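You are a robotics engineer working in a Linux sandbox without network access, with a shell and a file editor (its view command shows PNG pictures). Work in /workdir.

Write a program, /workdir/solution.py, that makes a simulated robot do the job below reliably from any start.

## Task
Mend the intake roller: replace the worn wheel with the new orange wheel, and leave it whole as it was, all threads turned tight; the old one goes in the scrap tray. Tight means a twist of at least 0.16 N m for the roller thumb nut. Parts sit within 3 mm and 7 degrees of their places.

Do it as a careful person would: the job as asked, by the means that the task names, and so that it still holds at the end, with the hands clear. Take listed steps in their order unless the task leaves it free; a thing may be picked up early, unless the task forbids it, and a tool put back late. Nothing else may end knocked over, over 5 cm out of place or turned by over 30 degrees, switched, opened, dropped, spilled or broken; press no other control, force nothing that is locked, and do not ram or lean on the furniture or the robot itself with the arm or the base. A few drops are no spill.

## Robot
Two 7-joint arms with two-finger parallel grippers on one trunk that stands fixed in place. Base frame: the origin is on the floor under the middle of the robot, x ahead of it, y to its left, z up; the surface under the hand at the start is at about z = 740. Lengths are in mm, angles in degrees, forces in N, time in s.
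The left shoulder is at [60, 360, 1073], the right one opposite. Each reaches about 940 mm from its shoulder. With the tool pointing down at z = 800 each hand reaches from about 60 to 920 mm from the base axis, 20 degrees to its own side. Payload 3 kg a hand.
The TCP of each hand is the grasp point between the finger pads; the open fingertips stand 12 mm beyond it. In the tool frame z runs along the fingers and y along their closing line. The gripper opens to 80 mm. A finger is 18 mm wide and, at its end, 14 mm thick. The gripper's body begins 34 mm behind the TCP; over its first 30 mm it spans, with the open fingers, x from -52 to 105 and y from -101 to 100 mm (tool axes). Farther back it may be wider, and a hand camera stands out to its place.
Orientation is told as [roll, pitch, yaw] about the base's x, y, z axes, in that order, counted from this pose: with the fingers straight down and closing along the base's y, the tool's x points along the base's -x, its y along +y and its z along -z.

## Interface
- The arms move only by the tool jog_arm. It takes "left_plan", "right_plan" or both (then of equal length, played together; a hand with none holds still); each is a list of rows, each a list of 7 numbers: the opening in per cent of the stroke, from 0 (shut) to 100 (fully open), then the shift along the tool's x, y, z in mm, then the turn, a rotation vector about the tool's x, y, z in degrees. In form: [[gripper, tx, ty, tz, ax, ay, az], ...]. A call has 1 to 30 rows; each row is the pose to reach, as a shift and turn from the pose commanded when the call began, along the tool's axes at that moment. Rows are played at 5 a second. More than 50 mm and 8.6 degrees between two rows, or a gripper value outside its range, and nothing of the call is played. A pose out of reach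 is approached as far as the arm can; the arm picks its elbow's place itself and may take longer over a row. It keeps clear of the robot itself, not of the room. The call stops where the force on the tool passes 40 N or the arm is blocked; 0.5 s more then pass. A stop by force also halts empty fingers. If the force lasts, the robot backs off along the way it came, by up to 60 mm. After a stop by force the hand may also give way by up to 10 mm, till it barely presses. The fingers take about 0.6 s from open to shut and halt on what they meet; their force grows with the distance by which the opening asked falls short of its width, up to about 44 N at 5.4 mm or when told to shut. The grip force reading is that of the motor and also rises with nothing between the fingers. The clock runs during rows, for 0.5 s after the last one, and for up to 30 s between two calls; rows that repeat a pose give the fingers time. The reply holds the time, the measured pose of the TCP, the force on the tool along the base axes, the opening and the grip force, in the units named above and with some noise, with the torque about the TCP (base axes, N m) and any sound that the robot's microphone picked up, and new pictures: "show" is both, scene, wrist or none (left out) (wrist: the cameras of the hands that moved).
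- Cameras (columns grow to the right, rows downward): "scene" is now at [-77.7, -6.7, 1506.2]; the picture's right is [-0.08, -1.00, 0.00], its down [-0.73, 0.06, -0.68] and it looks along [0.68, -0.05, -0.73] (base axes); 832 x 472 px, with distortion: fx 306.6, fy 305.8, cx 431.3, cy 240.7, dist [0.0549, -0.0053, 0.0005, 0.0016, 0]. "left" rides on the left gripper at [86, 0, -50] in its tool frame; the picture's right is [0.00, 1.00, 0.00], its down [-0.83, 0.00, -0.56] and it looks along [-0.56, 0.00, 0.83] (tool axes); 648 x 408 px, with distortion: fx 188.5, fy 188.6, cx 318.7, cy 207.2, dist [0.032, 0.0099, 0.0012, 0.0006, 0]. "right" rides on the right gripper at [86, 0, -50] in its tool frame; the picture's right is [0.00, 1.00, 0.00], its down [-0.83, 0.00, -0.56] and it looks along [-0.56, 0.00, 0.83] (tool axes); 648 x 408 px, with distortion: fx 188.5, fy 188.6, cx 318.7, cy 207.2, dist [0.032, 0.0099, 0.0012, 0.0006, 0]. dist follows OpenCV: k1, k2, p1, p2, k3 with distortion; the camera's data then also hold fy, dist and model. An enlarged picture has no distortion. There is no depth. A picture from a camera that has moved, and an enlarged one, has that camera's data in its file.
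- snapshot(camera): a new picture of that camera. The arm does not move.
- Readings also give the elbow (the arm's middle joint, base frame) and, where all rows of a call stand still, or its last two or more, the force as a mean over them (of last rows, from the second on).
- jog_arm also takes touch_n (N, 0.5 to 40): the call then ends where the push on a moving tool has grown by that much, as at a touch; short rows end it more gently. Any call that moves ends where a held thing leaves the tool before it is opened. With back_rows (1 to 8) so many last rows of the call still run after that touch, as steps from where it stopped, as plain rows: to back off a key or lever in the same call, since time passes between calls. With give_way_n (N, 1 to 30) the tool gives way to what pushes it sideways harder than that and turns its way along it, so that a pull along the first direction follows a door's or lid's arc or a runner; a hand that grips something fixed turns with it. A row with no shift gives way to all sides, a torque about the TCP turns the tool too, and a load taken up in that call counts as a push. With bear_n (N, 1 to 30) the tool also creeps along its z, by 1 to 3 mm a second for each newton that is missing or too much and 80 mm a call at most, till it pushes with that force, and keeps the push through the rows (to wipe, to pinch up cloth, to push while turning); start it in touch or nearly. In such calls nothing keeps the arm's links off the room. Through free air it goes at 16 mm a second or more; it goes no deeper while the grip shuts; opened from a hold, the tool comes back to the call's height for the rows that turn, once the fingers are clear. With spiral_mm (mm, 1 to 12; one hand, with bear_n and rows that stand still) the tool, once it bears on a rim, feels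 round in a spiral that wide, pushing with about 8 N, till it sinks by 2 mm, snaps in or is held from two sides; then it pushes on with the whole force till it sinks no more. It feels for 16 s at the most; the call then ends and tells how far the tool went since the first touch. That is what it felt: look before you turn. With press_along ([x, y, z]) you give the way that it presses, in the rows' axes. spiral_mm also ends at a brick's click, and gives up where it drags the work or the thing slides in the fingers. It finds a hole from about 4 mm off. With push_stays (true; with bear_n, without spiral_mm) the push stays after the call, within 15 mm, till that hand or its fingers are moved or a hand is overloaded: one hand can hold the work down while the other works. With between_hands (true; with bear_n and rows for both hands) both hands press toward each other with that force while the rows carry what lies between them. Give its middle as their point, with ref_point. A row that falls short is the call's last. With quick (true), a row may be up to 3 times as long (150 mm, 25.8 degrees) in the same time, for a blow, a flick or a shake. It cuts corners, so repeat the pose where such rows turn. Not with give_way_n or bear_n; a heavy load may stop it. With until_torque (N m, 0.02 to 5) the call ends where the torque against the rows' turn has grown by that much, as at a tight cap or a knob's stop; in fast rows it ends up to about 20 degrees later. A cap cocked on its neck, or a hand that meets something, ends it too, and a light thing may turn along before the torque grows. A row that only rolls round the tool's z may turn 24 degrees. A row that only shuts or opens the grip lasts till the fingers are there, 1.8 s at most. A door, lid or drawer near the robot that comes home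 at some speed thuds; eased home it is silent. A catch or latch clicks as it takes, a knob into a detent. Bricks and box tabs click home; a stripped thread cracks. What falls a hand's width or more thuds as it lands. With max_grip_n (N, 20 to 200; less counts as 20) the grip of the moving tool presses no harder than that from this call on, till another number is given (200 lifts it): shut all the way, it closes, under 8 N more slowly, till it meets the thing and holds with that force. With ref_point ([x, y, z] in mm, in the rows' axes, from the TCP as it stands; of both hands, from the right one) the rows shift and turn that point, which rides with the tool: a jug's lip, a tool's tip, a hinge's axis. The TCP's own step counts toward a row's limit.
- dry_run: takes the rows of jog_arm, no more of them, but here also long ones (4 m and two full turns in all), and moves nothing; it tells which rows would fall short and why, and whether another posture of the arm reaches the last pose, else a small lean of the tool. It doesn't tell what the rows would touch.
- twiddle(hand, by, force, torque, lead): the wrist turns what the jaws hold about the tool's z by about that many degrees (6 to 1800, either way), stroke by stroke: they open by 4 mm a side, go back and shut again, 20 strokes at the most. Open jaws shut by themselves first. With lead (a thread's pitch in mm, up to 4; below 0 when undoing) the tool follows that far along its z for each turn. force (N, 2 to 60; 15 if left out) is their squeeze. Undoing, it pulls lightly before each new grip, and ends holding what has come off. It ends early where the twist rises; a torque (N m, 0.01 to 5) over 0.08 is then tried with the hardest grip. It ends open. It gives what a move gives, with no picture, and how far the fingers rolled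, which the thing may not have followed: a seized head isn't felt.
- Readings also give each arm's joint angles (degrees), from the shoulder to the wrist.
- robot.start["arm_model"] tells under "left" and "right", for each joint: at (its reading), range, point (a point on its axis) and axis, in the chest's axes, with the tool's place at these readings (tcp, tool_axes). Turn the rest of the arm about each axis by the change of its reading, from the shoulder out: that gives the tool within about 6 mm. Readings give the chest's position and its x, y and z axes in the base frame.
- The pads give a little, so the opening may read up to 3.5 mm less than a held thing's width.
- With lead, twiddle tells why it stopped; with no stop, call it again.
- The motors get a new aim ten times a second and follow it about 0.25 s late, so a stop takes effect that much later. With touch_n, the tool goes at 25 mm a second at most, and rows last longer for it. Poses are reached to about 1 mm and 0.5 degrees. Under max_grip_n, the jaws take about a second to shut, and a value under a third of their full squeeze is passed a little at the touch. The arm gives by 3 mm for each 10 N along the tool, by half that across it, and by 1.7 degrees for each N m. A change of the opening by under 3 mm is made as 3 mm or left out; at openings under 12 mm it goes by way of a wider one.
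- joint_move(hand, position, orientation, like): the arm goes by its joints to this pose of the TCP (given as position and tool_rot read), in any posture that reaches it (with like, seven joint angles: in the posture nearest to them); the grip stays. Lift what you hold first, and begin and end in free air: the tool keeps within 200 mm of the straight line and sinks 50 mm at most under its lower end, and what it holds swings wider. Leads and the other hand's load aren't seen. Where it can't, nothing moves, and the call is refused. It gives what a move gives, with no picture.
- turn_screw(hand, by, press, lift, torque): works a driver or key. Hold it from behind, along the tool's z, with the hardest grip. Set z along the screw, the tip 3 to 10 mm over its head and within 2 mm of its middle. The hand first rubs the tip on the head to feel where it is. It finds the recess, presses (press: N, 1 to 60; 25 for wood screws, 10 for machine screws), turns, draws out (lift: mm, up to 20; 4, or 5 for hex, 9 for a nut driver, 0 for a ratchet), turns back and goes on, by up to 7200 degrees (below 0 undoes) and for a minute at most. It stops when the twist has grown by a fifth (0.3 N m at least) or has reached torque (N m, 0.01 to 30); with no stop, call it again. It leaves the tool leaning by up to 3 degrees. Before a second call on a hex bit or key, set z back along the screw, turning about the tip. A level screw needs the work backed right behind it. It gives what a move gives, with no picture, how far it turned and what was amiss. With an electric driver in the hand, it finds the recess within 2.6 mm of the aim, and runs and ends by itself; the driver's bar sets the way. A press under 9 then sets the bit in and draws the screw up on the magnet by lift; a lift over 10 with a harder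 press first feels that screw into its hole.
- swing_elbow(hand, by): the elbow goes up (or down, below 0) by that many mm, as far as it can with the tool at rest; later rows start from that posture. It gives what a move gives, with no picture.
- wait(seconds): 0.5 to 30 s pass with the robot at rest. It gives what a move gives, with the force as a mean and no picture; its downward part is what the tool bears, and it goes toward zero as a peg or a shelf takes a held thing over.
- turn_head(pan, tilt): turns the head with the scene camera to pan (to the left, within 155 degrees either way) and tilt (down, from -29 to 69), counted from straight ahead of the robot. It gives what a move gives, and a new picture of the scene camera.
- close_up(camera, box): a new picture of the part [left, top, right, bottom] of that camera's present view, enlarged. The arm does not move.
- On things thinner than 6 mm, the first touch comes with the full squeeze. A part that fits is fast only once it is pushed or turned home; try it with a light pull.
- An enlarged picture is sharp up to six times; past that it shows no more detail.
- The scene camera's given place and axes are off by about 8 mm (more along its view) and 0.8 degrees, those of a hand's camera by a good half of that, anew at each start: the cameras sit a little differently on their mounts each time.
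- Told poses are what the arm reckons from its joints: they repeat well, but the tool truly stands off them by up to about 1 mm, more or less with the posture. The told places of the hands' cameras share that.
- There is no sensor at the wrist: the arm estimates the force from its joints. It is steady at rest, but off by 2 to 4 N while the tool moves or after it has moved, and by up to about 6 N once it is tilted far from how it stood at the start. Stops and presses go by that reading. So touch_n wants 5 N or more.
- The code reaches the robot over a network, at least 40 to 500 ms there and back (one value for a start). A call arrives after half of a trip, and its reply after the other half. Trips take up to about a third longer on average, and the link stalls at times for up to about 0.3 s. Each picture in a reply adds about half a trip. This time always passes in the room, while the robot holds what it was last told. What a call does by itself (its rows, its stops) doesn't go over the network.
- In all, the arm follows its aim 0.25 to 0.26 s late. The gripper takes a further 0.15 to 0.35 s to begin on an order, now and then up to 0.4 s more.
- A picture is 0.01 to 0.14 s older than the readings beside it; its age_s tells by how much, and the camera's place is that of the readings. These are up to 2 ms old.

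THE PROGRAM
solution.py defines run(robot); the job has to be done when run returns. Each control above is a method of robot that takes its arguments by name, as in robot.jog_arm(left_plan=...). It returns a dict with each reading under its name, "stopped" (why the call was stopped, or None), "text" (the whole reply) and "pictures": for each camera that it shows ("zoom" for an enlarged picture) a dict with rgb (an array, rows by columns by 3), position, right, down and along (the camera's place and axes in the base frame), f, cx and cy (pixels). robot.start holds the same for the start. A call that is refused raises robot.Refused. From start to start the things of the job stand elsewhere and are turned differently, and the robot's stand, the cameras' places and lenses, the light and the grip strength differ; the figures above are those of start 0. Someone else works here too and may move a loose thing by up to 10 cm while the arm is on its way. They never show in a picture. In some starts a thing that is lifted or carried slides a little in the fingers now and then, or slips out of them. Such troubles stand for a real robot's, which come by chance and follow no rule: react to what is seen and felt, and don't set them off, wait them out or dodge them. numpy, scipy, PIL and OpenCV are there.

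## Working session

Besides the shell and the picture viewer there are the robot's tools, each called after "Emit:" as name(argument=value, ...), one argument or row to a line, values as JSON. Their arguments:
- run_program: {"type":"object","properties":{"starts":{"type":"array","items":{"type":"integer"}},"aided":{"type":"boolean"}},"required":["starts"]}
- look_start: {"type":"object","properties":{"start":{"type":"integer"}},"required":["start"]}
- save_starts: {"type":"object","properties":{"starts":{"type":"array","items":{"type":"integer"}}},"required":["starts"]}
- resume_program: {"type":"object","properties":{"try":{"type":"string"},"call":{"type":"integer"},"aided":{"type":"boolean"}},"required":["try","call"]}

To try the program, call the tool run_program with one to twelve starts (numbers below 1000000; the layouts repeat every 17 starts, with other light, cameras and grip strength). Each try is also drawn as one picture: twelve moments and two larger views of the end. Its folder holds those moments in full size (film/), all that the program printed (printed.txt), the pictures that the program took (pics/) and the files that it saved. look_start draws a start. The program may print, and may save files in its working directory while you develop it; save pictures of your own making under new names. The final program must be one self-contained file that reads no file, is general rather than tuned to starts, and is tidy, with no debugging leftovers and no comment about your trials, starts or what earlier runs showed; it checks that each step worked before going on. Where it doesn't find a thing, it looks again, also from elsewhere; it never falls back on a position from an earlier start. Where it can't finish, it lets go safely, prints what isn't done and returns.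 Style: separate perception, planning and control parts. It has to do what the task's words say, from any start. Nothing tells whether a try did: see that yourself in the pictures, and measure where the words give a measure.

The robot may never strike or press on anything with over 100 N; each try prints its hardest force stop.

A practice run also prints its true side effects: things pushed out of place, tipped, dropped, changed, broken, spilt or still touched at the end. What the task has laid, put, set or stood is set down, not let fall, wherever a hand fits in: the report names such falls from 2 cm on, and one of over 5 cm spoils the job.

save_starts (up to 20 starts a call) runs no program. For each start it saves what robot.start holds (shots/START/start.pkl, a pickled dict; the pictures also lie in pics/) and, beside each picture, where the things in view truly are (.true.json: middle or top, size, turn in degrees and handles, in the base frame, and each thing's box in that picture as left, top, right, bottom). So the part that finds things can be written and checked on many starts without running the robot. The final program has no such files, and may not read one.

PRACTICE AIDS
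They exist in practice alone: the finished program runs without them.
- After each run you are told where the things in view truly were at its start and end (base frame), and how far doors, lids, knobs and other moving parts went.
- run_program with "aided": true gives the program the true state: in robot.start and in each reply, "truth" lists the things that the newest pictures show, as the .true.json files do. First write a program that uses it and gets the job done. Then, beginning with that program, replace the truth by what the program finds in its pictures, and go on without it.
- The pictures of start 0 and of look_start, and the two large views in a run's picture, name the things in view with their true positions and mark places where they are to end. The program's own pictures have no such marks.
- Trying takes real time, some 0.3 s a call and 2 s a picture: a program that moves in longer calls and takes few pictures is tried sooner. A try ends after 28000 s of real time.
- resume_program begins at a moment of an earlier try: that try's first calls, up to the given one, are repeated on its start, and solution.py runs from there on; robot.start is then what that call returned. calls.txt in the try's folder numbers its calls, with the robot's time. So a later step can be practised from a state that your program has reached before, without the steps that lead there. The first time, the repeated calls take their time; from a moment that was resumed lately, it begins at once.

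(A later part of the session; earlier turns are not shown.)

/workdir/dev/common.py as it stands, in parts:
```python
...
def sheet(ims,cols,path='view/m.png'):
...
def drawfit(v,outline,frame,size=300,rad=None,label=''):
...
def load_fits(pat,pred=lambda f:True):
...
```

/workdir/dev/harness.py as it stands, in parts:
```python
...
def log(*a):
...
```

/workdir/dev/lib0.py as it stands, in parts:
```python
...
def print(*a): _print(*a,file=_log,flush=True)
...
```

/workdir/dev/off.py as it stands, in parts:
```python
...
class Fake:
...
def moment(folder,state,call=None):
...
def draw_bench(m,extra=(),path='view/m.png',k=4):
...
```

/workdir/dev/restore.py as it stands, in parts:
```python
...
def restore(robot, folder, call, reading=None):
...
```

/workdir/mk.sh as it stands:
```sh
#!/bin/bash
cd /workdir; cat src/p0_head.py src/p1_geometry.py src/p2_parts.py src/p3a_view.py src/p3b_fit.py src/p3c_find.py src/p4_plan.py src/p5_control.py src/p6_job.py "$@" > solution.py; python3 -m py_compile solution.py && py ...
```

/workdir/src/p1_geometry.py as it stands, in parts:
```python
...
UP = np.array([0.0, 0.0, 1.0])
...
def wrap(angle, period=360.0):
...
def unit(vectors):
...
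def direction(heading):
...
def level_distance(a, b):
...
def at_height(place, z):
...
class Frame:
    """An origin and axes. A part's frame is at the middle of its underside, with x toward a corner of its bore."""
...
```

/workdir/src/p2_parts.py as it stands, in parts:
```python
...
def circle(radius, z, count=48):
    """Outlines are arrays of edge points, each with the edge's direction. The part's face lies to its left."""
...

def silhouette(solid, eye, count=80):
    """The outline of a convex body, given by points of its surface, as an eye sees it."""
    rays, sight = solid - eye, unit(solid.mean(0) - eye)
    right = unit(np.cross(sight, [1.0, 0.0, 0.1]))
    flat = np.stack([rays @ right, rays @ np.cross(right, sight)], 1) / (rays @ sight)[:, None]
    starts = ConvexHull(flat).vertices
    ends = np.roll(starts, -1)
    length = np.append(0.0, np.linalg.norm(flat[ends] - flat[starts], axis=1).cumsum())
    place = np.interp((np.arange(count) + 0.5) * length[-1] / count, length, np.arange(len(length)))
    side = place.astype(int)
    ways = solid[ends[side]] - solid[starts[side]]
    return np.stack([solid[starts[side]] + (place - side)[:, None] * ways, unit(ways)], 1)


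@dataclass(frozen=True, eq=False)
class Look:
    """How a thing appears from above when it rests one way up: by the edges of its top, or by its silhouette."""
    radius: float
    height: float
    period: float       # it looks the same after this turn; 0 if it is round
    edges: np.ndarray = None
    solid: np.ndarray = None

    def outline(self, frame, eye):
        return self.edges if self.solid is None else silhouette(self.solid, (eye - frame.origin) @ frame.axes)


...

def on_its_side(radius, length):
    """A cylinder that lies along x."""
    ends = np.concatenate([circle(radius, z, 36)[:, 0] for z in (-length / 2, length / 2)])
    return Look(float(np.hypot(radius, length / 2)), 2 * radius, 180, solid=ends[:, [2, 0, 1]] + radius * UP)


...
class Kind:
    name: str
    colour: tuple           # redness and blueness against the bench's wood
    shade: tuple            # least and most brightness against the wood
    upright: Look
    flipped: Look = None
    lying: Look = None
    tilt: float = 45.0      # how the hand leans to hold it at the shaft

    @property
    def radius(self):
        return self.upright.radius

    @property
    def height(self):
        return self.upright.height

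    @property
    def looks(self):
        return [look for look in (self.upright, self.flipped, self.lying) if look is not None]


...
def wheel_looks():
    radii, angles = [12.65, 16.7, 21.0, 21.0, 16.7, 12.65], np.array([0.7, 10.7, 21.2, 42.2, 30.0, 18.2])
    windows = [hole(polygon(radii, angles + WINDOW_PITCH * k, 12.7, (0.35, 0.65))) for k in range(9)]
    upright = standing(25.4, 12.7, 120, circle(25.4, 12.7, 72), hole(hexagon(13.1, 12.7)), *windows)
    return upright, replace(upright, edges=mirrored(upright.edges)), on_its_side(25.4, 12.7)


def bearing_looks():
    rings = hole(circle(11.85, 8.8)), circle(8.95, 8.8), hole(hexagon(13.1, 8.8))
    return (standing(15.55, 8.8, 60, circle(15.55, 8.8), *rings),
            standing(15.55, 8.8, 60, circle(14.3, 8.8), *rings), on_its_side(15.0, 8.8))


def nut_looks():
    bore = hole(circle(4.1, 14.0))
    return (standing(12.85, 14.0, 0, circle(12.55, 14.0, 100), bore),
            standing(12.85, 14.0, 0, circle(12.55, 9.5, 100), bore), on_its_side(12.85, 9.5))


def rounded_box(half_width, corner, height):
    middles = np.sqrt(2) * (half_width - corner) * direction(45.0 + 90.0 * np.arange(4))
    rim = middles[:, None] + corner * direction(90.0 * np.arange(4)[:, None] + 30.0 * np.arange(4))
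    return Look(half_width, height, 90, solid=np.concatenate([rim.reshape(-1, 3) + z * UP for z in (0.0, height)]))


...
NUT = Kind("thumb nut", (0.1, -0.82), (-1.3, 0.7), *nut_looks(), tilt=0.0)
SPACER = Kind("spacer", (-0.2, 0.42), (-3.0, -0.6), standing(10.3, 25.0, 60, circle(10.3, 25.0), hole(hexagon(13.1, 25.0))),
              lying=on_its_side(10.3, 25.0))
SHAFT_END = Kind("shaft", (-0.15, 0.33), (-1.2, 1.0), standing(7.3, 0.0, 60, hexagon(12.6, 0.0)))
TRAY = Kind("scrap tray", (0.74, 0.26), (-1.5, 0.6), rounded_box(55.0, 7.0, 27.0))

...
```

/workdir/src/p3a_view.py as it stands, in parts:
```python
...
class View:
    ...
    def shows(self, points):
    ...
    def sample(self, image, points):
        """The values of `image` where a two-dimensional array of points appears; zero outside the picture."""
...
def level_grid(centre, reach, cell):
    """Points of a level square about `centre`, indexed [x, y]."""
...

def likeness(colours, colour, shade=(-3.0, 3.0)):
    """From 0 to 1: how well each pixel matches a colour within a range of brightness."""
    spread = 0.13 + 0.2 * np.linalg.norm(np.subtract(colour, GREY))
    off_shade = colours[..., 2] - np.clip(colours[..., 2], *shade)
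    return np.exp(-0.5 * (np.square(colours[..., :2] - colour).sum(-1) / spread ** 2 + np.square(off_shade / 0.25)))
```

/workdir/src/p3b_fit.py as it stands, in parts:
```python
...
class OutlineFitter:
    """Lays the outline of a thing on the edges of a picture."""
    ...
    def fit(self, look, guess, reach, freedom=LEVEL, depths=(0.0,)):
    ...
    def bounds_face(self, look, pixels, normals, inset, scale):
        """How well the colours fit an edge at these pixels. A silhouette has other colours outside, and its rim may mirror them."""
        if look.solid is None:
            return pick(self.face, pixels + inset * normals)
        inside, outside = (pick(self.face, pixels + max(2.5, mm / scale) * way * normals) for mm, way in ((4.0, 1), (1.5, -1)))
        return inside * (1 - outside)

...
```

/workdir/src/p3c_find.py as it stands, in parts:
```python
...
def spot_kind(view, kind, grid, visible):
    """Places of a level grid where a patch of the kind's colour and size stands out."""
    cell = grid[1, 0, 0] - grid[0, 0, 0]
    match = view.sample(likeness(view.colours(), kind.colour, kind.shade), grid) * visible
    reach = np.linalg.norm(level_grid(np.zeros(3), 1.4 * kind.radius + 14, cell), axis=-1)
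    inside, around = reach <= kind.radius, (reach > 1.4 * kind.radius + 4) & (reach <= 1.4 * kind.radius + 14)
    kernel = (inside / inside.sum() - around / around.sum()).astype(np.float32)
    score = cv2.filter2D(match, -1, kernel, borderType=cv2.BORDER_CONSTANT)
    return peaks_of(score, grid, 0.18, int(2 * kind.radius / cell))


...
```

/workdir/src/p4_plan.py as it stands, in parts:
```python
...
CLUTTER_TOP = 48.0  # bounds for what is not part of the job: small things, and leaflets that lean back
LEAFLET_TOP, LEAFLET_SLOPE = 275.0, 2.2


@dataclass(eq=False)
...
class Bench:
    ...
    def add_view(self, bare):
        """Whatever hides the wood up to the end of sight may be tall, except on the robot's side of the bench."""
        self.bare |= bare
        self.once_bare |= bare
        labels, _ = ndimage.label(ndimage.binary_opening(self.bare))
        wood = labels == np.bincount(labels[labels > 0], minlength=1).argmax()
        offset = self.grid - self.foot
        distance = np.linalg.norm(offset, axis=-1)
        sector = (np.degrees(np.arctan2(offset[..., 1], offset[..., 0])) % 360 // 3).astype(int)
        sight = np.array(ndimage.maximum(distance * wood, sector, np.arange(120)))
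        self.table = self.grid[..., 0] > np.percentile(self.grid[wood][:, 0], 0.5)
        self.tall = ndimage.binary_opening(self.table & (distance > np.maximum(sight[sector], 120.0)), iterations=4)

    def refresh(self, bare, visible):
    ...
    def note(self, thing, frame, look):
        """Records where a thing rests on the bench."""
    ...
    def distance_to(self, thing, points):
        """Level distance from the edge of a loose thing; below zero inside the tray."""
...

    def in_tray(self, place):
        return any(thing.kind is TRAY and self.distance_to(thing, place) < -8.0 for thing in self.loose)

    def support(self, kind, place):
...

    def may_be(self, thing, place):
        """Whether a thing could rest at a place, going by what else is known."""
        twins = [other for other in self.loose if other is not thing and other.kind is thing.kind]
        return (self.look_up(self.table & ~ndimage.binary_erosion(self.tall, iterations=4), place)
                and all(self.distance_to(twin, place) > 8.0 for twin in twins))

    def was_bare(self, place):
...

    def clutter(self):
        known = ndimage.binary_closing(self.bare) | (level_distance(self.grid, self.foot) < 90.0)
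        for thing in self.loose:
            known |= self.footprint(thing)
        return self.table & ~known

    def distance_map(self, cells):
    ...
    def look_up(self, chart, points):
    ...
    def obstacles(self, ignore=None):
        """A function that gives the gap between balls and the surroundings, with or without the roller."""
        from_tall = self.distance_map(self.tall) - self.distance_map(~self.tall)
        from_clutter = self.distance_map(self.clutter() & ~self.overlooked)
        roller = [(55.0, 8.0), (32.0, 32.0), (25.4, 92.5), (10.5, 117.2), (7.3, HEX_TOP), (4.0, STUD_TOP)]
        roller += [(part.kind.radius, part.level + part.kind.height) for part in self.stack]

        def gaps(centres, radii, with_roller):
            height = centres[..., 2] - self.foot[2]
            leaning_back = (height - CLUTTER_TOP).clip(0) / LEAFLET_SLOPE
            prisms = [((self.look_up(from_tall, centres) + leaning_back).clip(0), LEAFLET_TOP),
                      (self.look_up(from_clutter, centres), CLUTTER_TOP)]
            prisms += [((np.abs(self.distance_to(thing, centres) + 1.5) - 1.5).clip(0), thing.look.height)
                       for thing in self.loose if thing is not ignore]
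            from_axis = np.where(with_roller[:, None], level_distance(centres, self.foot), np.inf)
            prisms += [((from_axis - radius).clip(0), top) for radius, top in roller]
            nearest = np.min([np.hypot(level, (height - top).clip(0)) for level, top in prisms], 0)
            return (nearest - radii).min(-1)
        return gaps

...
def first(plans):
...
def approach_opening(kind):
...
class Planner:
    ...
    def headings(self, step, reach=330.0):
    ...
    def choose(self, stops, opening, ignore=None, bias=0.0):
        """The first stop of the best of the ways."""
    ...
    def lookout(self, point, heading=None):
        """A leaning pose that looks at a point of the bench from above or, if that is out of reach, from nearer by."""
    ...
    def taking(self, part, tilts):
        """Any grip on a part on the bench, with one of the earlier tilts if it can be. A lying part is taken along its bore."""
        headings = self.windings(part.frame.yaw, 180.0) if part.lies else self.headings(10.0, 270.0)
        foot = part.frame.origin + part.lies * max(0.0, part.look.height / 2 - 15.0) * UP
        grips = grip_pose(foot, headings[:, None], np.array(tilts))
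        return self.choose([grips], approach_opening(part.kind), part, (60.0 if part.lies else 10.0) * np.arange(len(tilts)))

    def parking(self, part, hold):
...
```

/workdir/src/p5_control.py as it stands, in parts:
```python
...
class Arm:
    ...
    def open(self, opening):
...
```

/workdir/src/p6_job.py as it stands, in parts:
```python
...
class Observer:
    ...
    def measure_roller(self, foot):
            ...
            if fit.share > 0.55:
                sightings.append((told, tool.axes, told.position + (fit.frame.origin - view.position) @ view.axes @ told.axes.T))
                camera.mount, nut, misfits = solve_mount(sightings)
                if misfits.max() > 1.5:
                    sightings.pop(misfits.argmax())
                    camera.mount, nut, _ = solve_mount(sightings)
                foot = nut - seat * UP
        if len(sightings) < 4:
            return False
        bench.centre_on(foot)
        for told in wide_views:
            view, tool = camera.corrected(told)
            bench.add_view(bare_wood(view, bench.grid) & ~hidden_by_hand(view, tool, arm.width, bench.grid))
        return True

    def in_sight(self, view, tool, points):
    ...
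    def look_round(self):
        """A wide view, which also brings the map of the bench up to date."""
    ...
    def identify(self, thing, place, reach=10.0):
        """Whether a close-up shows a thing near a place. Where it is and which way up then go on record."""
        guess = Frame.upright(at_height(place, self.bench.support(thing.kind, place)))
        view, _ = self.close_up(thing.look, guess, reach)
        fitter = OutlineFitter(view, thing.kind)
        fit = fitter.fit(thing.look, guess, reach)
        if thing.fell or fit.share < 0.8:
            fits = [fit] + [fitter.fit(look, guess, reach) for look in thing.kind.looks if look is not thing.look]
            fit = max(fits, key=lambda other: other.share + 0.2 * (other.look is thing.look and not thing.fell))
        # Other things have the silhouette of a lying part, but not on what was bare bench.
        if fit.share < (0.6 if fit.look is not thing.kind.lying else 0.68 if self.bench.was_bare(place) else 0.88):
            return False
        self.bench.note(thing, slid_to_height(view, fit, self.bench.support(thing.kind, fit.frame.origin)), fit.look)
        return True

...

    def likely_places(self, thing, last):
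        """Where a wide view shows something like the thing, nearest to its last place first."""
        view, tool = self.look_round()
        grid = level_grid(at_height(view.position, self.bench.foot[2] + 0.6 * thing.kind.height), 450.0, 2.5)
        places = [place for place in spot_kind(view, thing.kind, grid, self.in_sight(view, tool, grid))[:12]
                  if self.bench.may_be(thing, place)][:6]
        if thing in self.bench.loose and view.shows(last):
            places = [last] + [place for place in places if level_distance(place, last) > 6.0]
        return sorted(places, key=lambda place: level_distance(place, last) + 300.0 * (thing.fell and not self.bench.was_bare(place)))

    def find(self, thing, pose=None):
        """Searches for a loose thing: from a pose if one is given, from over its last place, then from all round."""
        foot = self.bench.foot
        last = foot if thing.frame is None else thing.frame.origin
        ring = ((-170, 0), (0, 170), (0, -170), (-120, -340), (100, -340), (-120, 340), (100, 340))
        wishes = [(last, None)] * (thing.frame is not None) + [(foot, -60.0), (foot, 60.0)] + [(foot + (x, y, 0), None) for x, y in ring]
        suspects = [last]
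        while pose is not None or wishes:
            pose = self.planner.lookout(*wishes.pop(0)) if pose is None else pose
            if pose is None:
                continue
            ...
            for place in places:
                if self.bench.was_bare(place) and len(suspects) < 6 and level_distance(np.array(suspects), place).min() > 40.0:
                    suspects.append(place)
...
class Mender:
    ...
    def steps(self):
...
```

```bash
cd /workdir && python3 - <<'E'
import re
def sub(path,old,new,cnt=1):
    s=open(path).read(); assert s.count(old)>=1,(path,old[:60]); open(path,'w').write(s.replace(old,new) if cnt==0 else s.replace(old,new,cnt))
p='src/p2_parts.py'
s=open(p).read()
a=s.index('def silhouette'); b=s.index('@dataclass(frozen=True, eq=False)\nclass Look')
s=s[:a]+'''def silhouette(solids, eye, count=80):
    """The outline, as an eye sees it, of a body made of convex solids. Each is given by points of its surface."""
    sight = unit(solids[0].mean(0) - eye)
    right = unit(np.cross(sight, [1.0, 0.0, 0.1]))

    def flat(points):
        return (points - eye) @ np.column_stack([right, np.cross(right, sight)]) / ((points - eye) @ sight)[:, None]

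    hulls, outlines = [ConvexHull(flat(solid)) for solid in solids], []
    for solid, hull in zip(solids, hulls):
        corners = solid[np.append(hull.vertices, hull.vertices[0])]
        length = np.append(0.0, np.linalg.norm(np.diff(flat(corners), axis=0), axis=1).cumsum())
        place = np.interp(np.arange(0.5, count * hull.area / hulls[0].area) * hulls[0].area / count, length, np.arange(len(length)))
        side = place.astype(int).clip(0, len(corners) - 2)
        ways = corners[side + 1] - corners[side]
        points = corners[side] + (place - side)[:, None] * ways
        beyond = [(flat(points) @ other.equations[:, :2].T + other.equations[:, 2]).max(1) > -1e-6 for other in hulls]
        outlines.append(np.stack([points, unit(ways)], 1)[np.all(beyond, 0)])
    return np.concatenate(outlines)


'''+s[b:]
open(p,'w').write(s)
sub(p,'    solid: np.ndarray = None\n','    solids: tuple = ()\n')
sub(p,'return self.edges if self.solid is None else silhouette(self.solid, (eye - frame.origin) @ frame.axes)','return silhouette(self.solids, (eye - frame.origin) @ frame.axes) if self.solids else self.edges')
s=open(p).read()
a=s.index('def on_its_side'); b=s.index('@dataclass(frozen=True, eq=False)\nclass Kind')
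s=s[:a]+'''def on_its_side(length, *steps):
    """A body of cylinders that lies along x, the widest first. Each has a radius and the heights of its ends when it stands."""
    widest = steps[0][0]
    solids = tuple(np.concatenate([circle(radius, z - length / 2, 36)[:, 0] for z in ends])[:, [2, 0, 1]] + widest * UP
                   for radius, *ends in steps)
    return Look(float(np.hypot(widest, length / 2)), 2 * widest, 180 * len(steps), solids=solids)


'''+s[b:]
open(p,'w').write(s)
sub(p,'on_its_side(25.4, 12.7)','on_its_side(12.7, (25.4, 0.0, 12.7))')
sub(p,'on_its_side(15.0, 8.8)','on_its_side(8.8, (15.0, 0.0, 8.8))')
sub(p,'on_its_side(12.85, 9.5)','on_its_side(14.0, (12.85, 4.5, 14.0), (8.0, 0.0, 4.5))')
sub(p,'on_its_side(10.3, 25.0)','on_its_side(25.0, (10.3, 0.0, 25.0))')
sub(p,'solid=np.concatenate([rim.reshape(-1, 3) + z * UP for z in (0.0, height)]))','solids=(np.concatenate([rim.reshape(-1, 3) + z * UP for z in (0.0, height)]),))')
sub('src/p3b_fit.py','if look.solid is None:','if not look.solids:')
E
cat > /tmp/a.py <<'E'
exec(open('/workdir/dev/common.py').read())
fs=load_fits('runs/028_start6',lambda f:f['n'] in(390,392,395,396,410,547,468,503,444,434) and f['look']==2)
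fs+=load_fits('runs/0[12]*',lambda f:f['kind']=='thumb nut' and f['look']==2 and f['truth'] and f['truth'].get('tilt')==90 and np.linalg.norm((np.array(f['truth']['centre'])-f['fit'][0])[:2])<8 and f['n']>1000)[:2]
ims=[]
for f in fs:
    txt=''
    for r in (7.0,7.5,8.,8.5,9.):
        L=on_its_side(14.0,(12.85,4.5,14.0),(r,0.,4.5)); t=time.time(); fit=OutlineFitter(f['v'],NUT).fit(L,Frame(*f['guess']),10.); txt+=f' {fit.share:.2f}'
        if r==8: ims.append(drawfit(f['v'],L.outline(fit.frame,f['v'].position),fit.frame,216,label=f"{f['n']} {fit.share:.2f}"))
    print(f['n'],f'{f["fit"][2]:.2f} ->',txt,f'{time.time()-t:.1f}s')
sheet(ims,6)
E
python3 /tmp/a.py
```

```text
Traceback (most recent call last):
  File "/tmp/a.py", line 3, in <module>
    fs+=load_fits('runs/0[12]*',lambda f:f['kind']=='thumb nut' and f['look']==2 and f['truth'] and f['truth'].get('tilt')==90 and np.linalg.norm((np.array(f['truth']['centre'])-f['fit'][0])[:2])<8 and f['n']>1000)[:2]
        ~~~~~~~~~^^^^^^^^^^^^^^^^^^^^^^^^^^^^^^^^^^^^^^^^^^^^^^^^^^^^^^^^^^^^^^^^^^^^^^^^^^^^^^^^^^^^^^^^^^^^^^^^^^^^^^^^^^^^^^^^^^^^^^^^^^^^^^^^^^^^^^^^^^^^^^^^^^^^^^^^^^^^^^^^^^^^^^^^^^^^^^^^^^^^^^^^^^^^^^^^^^^^^
  File "<string>", line 35, in load_fits
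  File "/tmp/a.py", line 3, in <lambda>
    fs+=load_fits('runs/0[12]*',lambda f:f['kind']=='thumb nut' and f['look']==2 and f['truth'] and f['truth'].get('tilt')==90 and np.linalg.norm((np.array(f['truth']['centre'])-f['fit'][0])[:2])<8 and f['n']>1000)[:2]
                                                                    ~^^^^^^^^
KeyError: 'look'
```

```bash
cd /workdir && sed -i '3d' /tmp/a.py && python3 /tmp/a.py; grep -l 'look=' /dev/null; for d in runs/02[2-8]*; do grep -H 'identify' $d/log.txt | grep 'tilt 90' | awk '/share (0\.[6-9]|1)/' | cut -c6-150 | awk 'NR<=2'; done | cut -c1-150 | head -30
```

```text
390 0.72 ->  0.88 0.82 0.77 0.75 0.63 0.9s
392 0.81 ->  0.82 0.88 0.86 0.86 0.88 0.7s
395 0.65 ->  0.78 0.82 0.85 0.80 0.73 0.8s
396 0.78 ->  0.56 0.56 0.54 0.52 0.53 0.8s
410 0.85 ->  0.58 0.56 0.54 0.53 0.52 0.9s
434 0.85 ->  0.60 0.57 0.54 0.54 0.53 0.9s
444 0.78 ->  0.53 0.52 0.49 0.48 0.47 0.8s
468 0.68 ->  0.81 0.81 0.80 0.67 0.57 0.8s
503 0.62 ->  0.81 0.81 0.80 0.63 0.65 0.8s
547 0.78 ->  0.85 0.83 0.84 0.76 0.72 0.8s
028_start0/log.txt:[359] t=562.7    identify spacer 1 [ 582.6 -259.6  741.4] yaw -78.0 lean 0.0 share 0.84 err [-0.4  0.4  0.7] tilt 90
028_start0/log.txt:[361] t=567.2    identify spacer 1 [ 583.1 -261.1  741. ] yaw -78.7 lean 0.0 share 0.93 err [ 0.1 -1.1  0.3] tilt 90
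028_start6/log.txt:[390] t=584.2    identify thumb nut 2 [ 552.2 -522.8  746.3] yaw 7.5 lean 0.0 share 0.72 err [-5.8 -1.8  6.2] tilt 90
028_start6/log.txt:[392] t=588.2    identify thumb nut 2 [ 554.9 -521.2  742. ] yaw 7.1 lean 0.0 share 0.81 err [-3.1 -0.2  1.9] tilt 90
```

View /workdir/view/m.png

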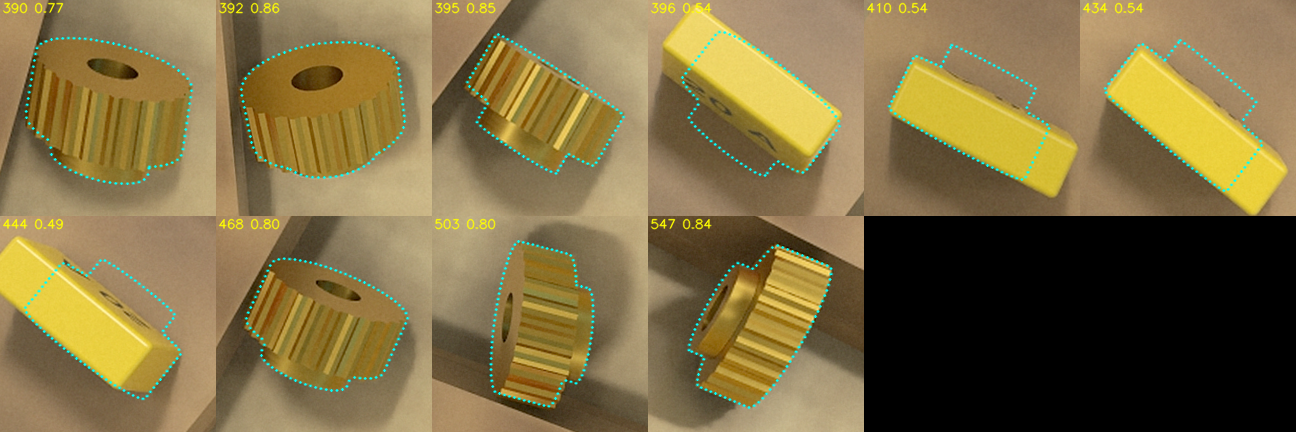

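```bash
cd /workdir && cat > dev/ed.py <<'E'
def sub(path,old,new,cnt=1):
    path='/workdir/src/'+path if '/' not in path else path
    s=open(path).read(); assert s.count(old)>=1,(path,old[:70]); open(path,'w').write(s.replace(old,new) if cnt==0 else s.replace(old,new,cnt))
def between(path,a,b,new):
    path='/workdir/src/'+path if '/' not in path else path
    s=open(path).read(); i=s.index(a); j=s.index(b,i); open(path,'w').write(s[:i]+new+s[j:])
E
python3 - <<'E'
exec(open('dev/ed.py').read())
sub('p2_parts.py','(12.85, 4.5, 14.0), (8.0, 0.0, 4.5)','(12.7, 4.5, 14.0), (7.5, 0.0, 4.5)')
sub('p3a_view.py','def likeness(colours, colour, shade=(-3.0, 3.0)):','def likeness(colours, colour, shade, slack=0.0):')
sub('p3a_view.py','spread = 0.13 + 0.2','spread = 0.13 + slack + 0.2')
sub('p3c_find.py','''    """Places of a level grid where a patch of the kind's colour and size stands out."""
    cell = grid[1, 0, 0] - grid[0, 0, 0]
    match = view.sample(likeness(view.colours(), kind.colour, kind.shade), grid) * visible
''','''    """Places of a level grid where a patch of the kind's colour and size stands out. Small dark things take on the wood's hue."""
    cell, colours = grid[1, 0, 0] - grid[0, 0, 0], view.colours()
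    match = view.sample(likeness(colours, kind.colour, kind.shade, 0.25 * (-0.3 - colours[..., 2]).clip(0, 0.8)), grid) * visible
''')
p='p4_plan.py'
between(p,'    def may_be(','    def clutter(','''    def may_be(self, thing, places):
        """Where a thing could rest, going by what else is known."""
        free = self.look_up(self.table & ~ndimage.binary_erosion(self.tall, iterations=4), places)
        for other in self.loose:
            if other is not thing and TRAY not in (thing.kind, other.kind):
                free &= self.distance_to(other, places) > 5.0
        return free & (level_distance(places, self.foot) < WORK_REACH)

    def was_free(self, places):
        """Where no foreign thing stood: on bench that was seen bare, and in the tray."""
        return self.look_up(ndimage.binary_dilation(ndimage.binary_opening(self.once_bare), iterations=2), places) | self.in_tray(places)

''')
sub(p,'''    def in_tray(self, place):
        return any(thing.kind is TRAY and self.distance_to(thing, place) < -8.0 for thing in self.loose)
''','''    def in_tray(self, places):
        return np.any([self.distance_to(thing, places) < -8.0 for thing in self.loose if thing.kind is TRAY], 0)
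''')
sub(p,'LEAFLET_TOP, LEAFLET_SLOPE = 275.0, 2.2\n','LEAFLET_TOP, LEAFLET_SLOPE = 275.0, 2.2\nWORK_REACH = 480.0  # how far from the roller things are looked for\n')
sub(p,'''        from_tall = self.distance_map(self.tall) - self.distance_map(~self.tall)
        from_clutter = self.distance_map(self.clutter() & ~self.overlooked)
''','''        from_tall, from_clutter = self.distance_map(self.tall), self.distance_map(self.clutter() & ~self.overlooked)
''')
sub(p,'''            leaning_back = (height - CLUTTER_TOP).clip(0) / LEAFLET_SLOPE
            prisms = [((self.look_up(from_tall, centres) + leaning_back).clip(0), LEAFLET_TOP),
                      (self.look_up(from_clutter, centres), CLUTTER_TOP)]
''','''            leaning_back = (height[..., None] - CLUTTER_TOP).clip(0) / LEAFLET_SLOPE * direction(0.0)
            prisms = [(self.look_up(from_tall, centres - leaning_back), LEAFLET_TOP),
                      (self.look_up(from_clutter, centres), CLUTTER_TOP)]
''')
sub(p,'''        return self.choose([grips], approach_opening(part.kind), part, (60.0 if part.lies else 10.0) * np.arange(len(tilts)))
''','''        head_first = (part.look.period == 360) * np.abs(wrap(headings[:, None] - part.frame.yaw))
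        return self.choose([grips], approach_opening(part.kind), part, (60.0 if part.lies else 10.0) * np.arange(len(tilts)) + 0.4 * head_first)
''')
E
cat > /tmp/a.py <<'E'
import re,glob,collections,numpy as np
R=collections.defaultdict(list)
for f in glob.glob('/workdir/runs/02[2-8]*/log.txt'):
    for l in open(f):
        m=re.search(r'identify (.*?) (\d) \[(.*?)\].*share (\S+) err \[(.*?)\] tilt (\S+)',l)
        if not m: continue
        e=np.array(m[5].split(),float); ok=np.linalg.norm(e[:2])<14
        t=m[6]; look=int(m[2]); lying=look==(1 if m[1]=='spacer' else 2)
        right=ok and ((t=='90')==lying if t!='None' else True)
        R[m[1],lying,'true' if right else 'wrong look' if ok else 'far'].append(float(m[4]))
for k in sorted(R):
    v=np.array(R[k]); print(k,len(v),np.round(np.sort(v)[:8],2) if k[2]=='true' else np.round(np.sort(v)[::-1][:10],2))
E
python3 /tmp/a.py
```

```text
('bearing', False, 'far') 4 [0.23 0.22 0.11 0.09]
('bearing', False, 'true') 53 [0.75 0.75 0.94 0.95 0.98 0.98 0.99 0.99]
('bearing', True, 'far') 2 [0.25 0.24]
('bearing', True, 'wrong look') 2 [0.31 0.26]
('green wheel', False, 'far') 4 [0. 0. 0. 0.]
('green wheel', False, 'true') 73 [0.69 0.74 0.74 0.76 0.99 0.99 1.   1.  ]
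('green wheel', True, 'far') 2 [0.03 0.  ]
('green wheel', True, 'wrong look') 4 [0.26 0.25 0.23 0.23]
('orange wheel', False, 'far') 12 [0.21 0.19 0.13 0.11 0.06 0.06 0.03 0.02 0.   0.  ]
('orange wheel', False, 'true') 93 [0.71 0.73 0.73 0.75 0.97 0.97 0.99 0.99]
('orange wheel', True, 'far') 6 [0.25 0.19 0.   0.   0.   0.  ]
('orange wheel', True, 'wrong look') 4 [0.24 0.21 0.21 0.2 ]
('scrap tray', False, 'far') 24 [0.4  0.4  0.4  0.39 0.39 0.36 0.35 0.34 0.31 0.3 ]
('scrap tray', False, 'true') 70 [0.6  0.66 0.66 0.68 0.69 0.76 0.76 0.78]
('spacer', False, 'far') 461 [0.73 0.72 0.68 0.66 0.64 0.62 0.62 0.62 0.61 0.61]
('spacer', False, 'true') 108 [0.78 0.79 0.8  0.82 0.85 0.85 0.85 0.85]
('spacer', False, 'wrong look') 4 [0.18 0.18 0.17 0.12]
('spacer', True, 'far') 461 [0.65 0.64 0.64 0.62 0.62 0.6  0.6  0.6  0.59 0.59]
('spacer', True, 'true') 8 [0.84 0.84 0.91 0.93 0.93 0.93 0.99 1.  ]
('spacer', True, 'wrong look') 4 [0.3  0.21 0.19 0.16]
('thumb nut', False, 'far') 76 [0.27 0.26 0.26 0.24 0.24 0.24 0.24 0.23 0.23 0.23]
('thumb nut', False, 'true') 63 [0.43 0.5  0.51 0.53 0.54 0.66 0.7  0.76]
('thumb nut', False, 'wrong look') 16 [0.53 0.51 0.49 0.49 0.49 0.49 0.48 0.47 0.43 0.43]
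('thumb nut', True, 'far') 42 [0.85 0.85 0.85 0.81 0.79 0.78 0.78 0.78 0.78 0.78]
('thumb nut', True, 'true') 8 [0.59 0.59 0.62 0.65 0.68 0.72 0.78 0.81]
('thumb nut', True, 'wrong look') 6 [0.5  0.47 0.47 0.38 0.33 0.26]
('worn wheel', False, 'true') 33 [0.96 0.97 0.97 0.98 0.98 0.98 0.99 0.99]
```

```bash
cd /workdir && python3 - <<'E'
exec(open('dev/ed.py').read())
sub('p2_parts.py','''    tilt: float = 45.0      # how the hand leans to hold it at the shaft
''','''    tilt: float = 45.0      # how the hand leans to hold it at the shaft
    proof: float = 0.6      # the share of its outline that must be seen to tell it from other things
''')
sub('p2_parts.py','lying=on_its_side(25.0, (10.3, 0.0, 25.0)))','lying=on_its_side(25.0, (10.3, 0.0, 25.0)), proof=0.72)')
sub('p2_parts.py','rounded_box(55.0, 7.0, 27.0))','rounded_box(55.0, 7.0, 27.0), proof=0.52)')
p='p6_job.py'
between(p,"        # Other things have the silhouette","            return False\n        self.bench.note(thing, slid","""        has_doubles = thing.kind.radius < 20.0 and not self.bench.was_free(place)
        if fit.share < max(thing.kind.proof, 0.7 * (fit.look is thing.kind.lying), 0.85 * has_doubles):
""")
between(p,'    def likely_places(','    def find(','''    def likely_places(self, thing, last):
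        """Where a wide view shows something like the thing, the likeliest first. What fell may have rolled far."""
        bench, (view, tool) = self.bench, self.look_round()
        grid = level_grid(at_height(view.position, bench.foot[2] + 0.6 * thing.kind.height), 450.0, 2.5)
        places = np.reshape(spot_kind(view, thing.kind, grid, self.in_sight(view, tool, grid)), (-1, 3))
        places = places[bench.may_be(thing, places)][:6]
        places = places[np.argsort(~bench.was_free(places) if thing.fell else level_distance(places, last), kind="stable")]
        if thing in bench.loose and view.shows(last):
            return [last, *places[level_distance(places, last) > 6.0]]
        return list(places)

''')
sub(p,'if self.bench.was_bare(place) and len(suspects)','if self.bench.was_free(place) and len(suspects)')
E
grep -n 'was_bare\|likeness(' src/*.py; ./mk.sh dev/harness.py; cat > /tmp/a.py <<'E'
exec(open('/workdir/dev/off.py').read())
m=moment('runs/028_start11',160,170); H=m.main; b=m.bench
for p in ((958,-423),(970,-430),(695,-667),(936,-575),(790,-200),(760,-30),(700,-370),(485,-370),(705,310)):
    q=H.planner.lookout(np.array([*p,740.])); print(p,q if q is None else q.round(0), b.may_be(m.parts[1],np.array([*p,740.])))
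draw_bench(m,k=3)
E
python3 /tmp/a.py
```

```text
src/p3a_view.py:88:def likeness(colours, colour, shade, slack=0.0):
src/p3b_fit.py:24:        self.face = likeness(view.colours(), kind.colour, kind.shade).astype(np.float32)
src/p3c_find.py:19:        match = ndimage.maximum_filter(likeness(colours, colour, shade), 2)
src/p3c_find.py:39:    match = view.sample(likeness(colours, kind.colour, kind.shade, 0.25 * (-0.3 - colours[..., 2]).clip(0, 0.8)), grid) * visible
(958, -423) None False
(970, -430) None False
(695, -667) [ 614. -628.  996.  324.   45.    0.] False
(936, -575) None False
(790, -200) [ 790. -200.  996.  344.   45.    0.] True
(760, -30) [760. -30. 996. 364.  45.   0.] True
(700, -370) [ 700. -370.  996.  314.   45.    0.] True
(485, -370) [ 485. -370.  996.  274.   45.    0.] True
(705, 310) [643. 245. 996. 384.  45.   0.] True
```

View /workdir/view/m.png

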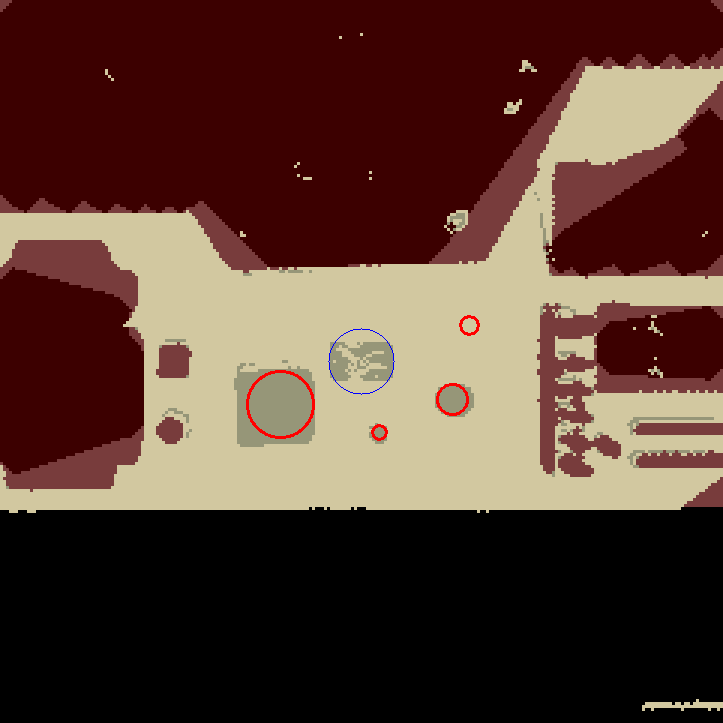

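```bash
cd /workdir && python3 - <<'E'
exec(open('dev/ed.py').read())
p='p4_plan.py'
sub(p,'''        """Whatever hides the wood up to the end of sight may be tall, except on the robot's side of the bench."""''','''        """Whatever hides the wood up to the end of sight may be tall. Behind the roller, so may all that joins it sideways."""''')
sub(p,'''        self.tall = ndimage.binary_opening(self.table & (distance > np.maximum(sight[sector], 120.0)), iterations=4)
''','''        hiding = ndimage.binary_opening(self.table & (distance > np.maximum(sight[sector], 120.0)), iterations=4)
        self.tall = ndimage.binary_propagation(hiding, np.ones((1, 3)), hiding | ~wood & (offset[..., 0] > 100.0))
''')
E
cat > /tmp/a.py <<'E'
exec(open('/workdir/dev/off.py').read())
ims=[]
for f in ('028_start11','027_start2','027_start7','027_start9','026_start8','027_start14','027_start10','028_start5'):
    f='runs/'+f; st=sorted(int(p.split('state')[1][:-4]) for p in glob.glob(f+'/state*.pkl'))
    m0=restore(Fake(f),f,st[1]); m=restore(Fake(f),f,st[3]); b=m.bench; bare=b.bare.copy(); b.bare=m0.bench.bare.copy(); b.add_view(b.bare); b.bare=bare
    draw_bench(m,k=2); ims.append(cv2.imread('view/m.png')[60:360,40:440])
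cv2.imwrite('view/m.png',np.vstack([np.hstack(ims[:4]),np.hstack(ims[4:])]))
E
python3 /tmp/a.py
```

```text
(no output)
```

View /workdir/view/m.png

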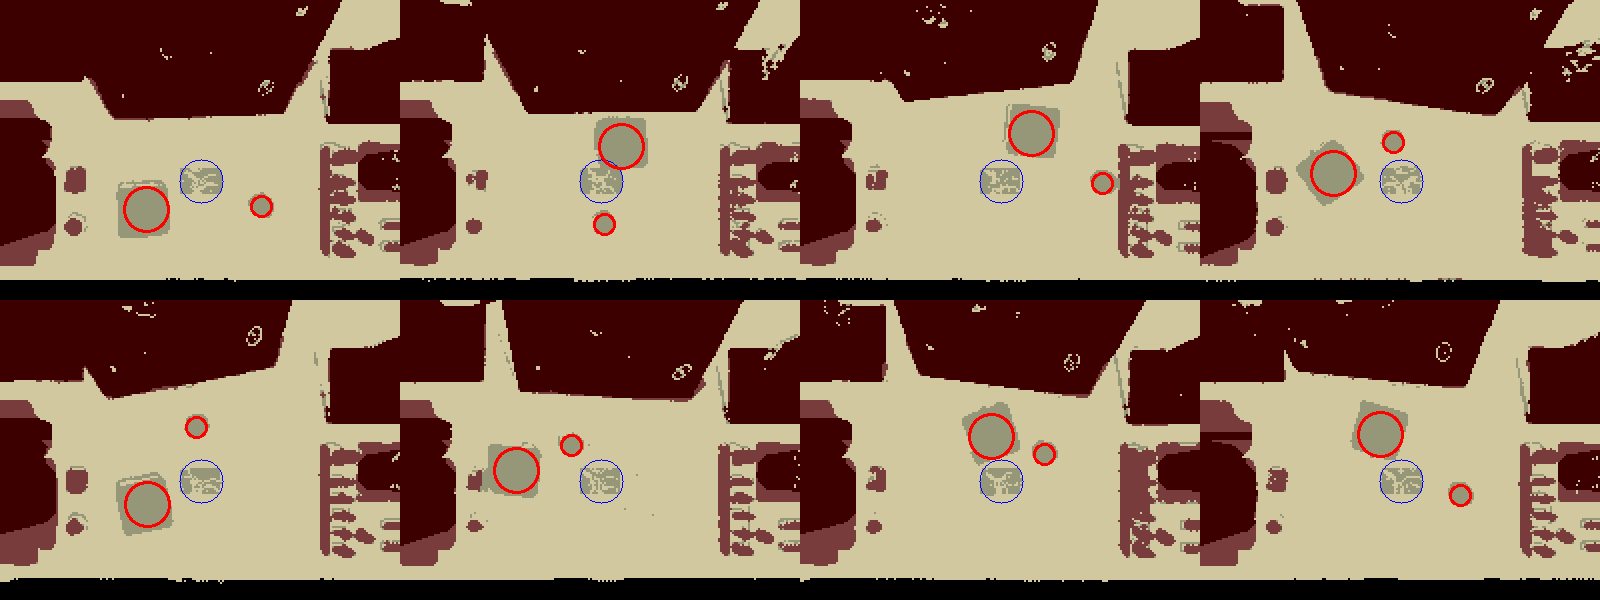

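```bash
cd /workdir && echo 'dict(drops=2,p=0.08,seed=2)' > dev/cfg.txt && ./mk.sh dev/harness.py
```

```text
(no output)
```

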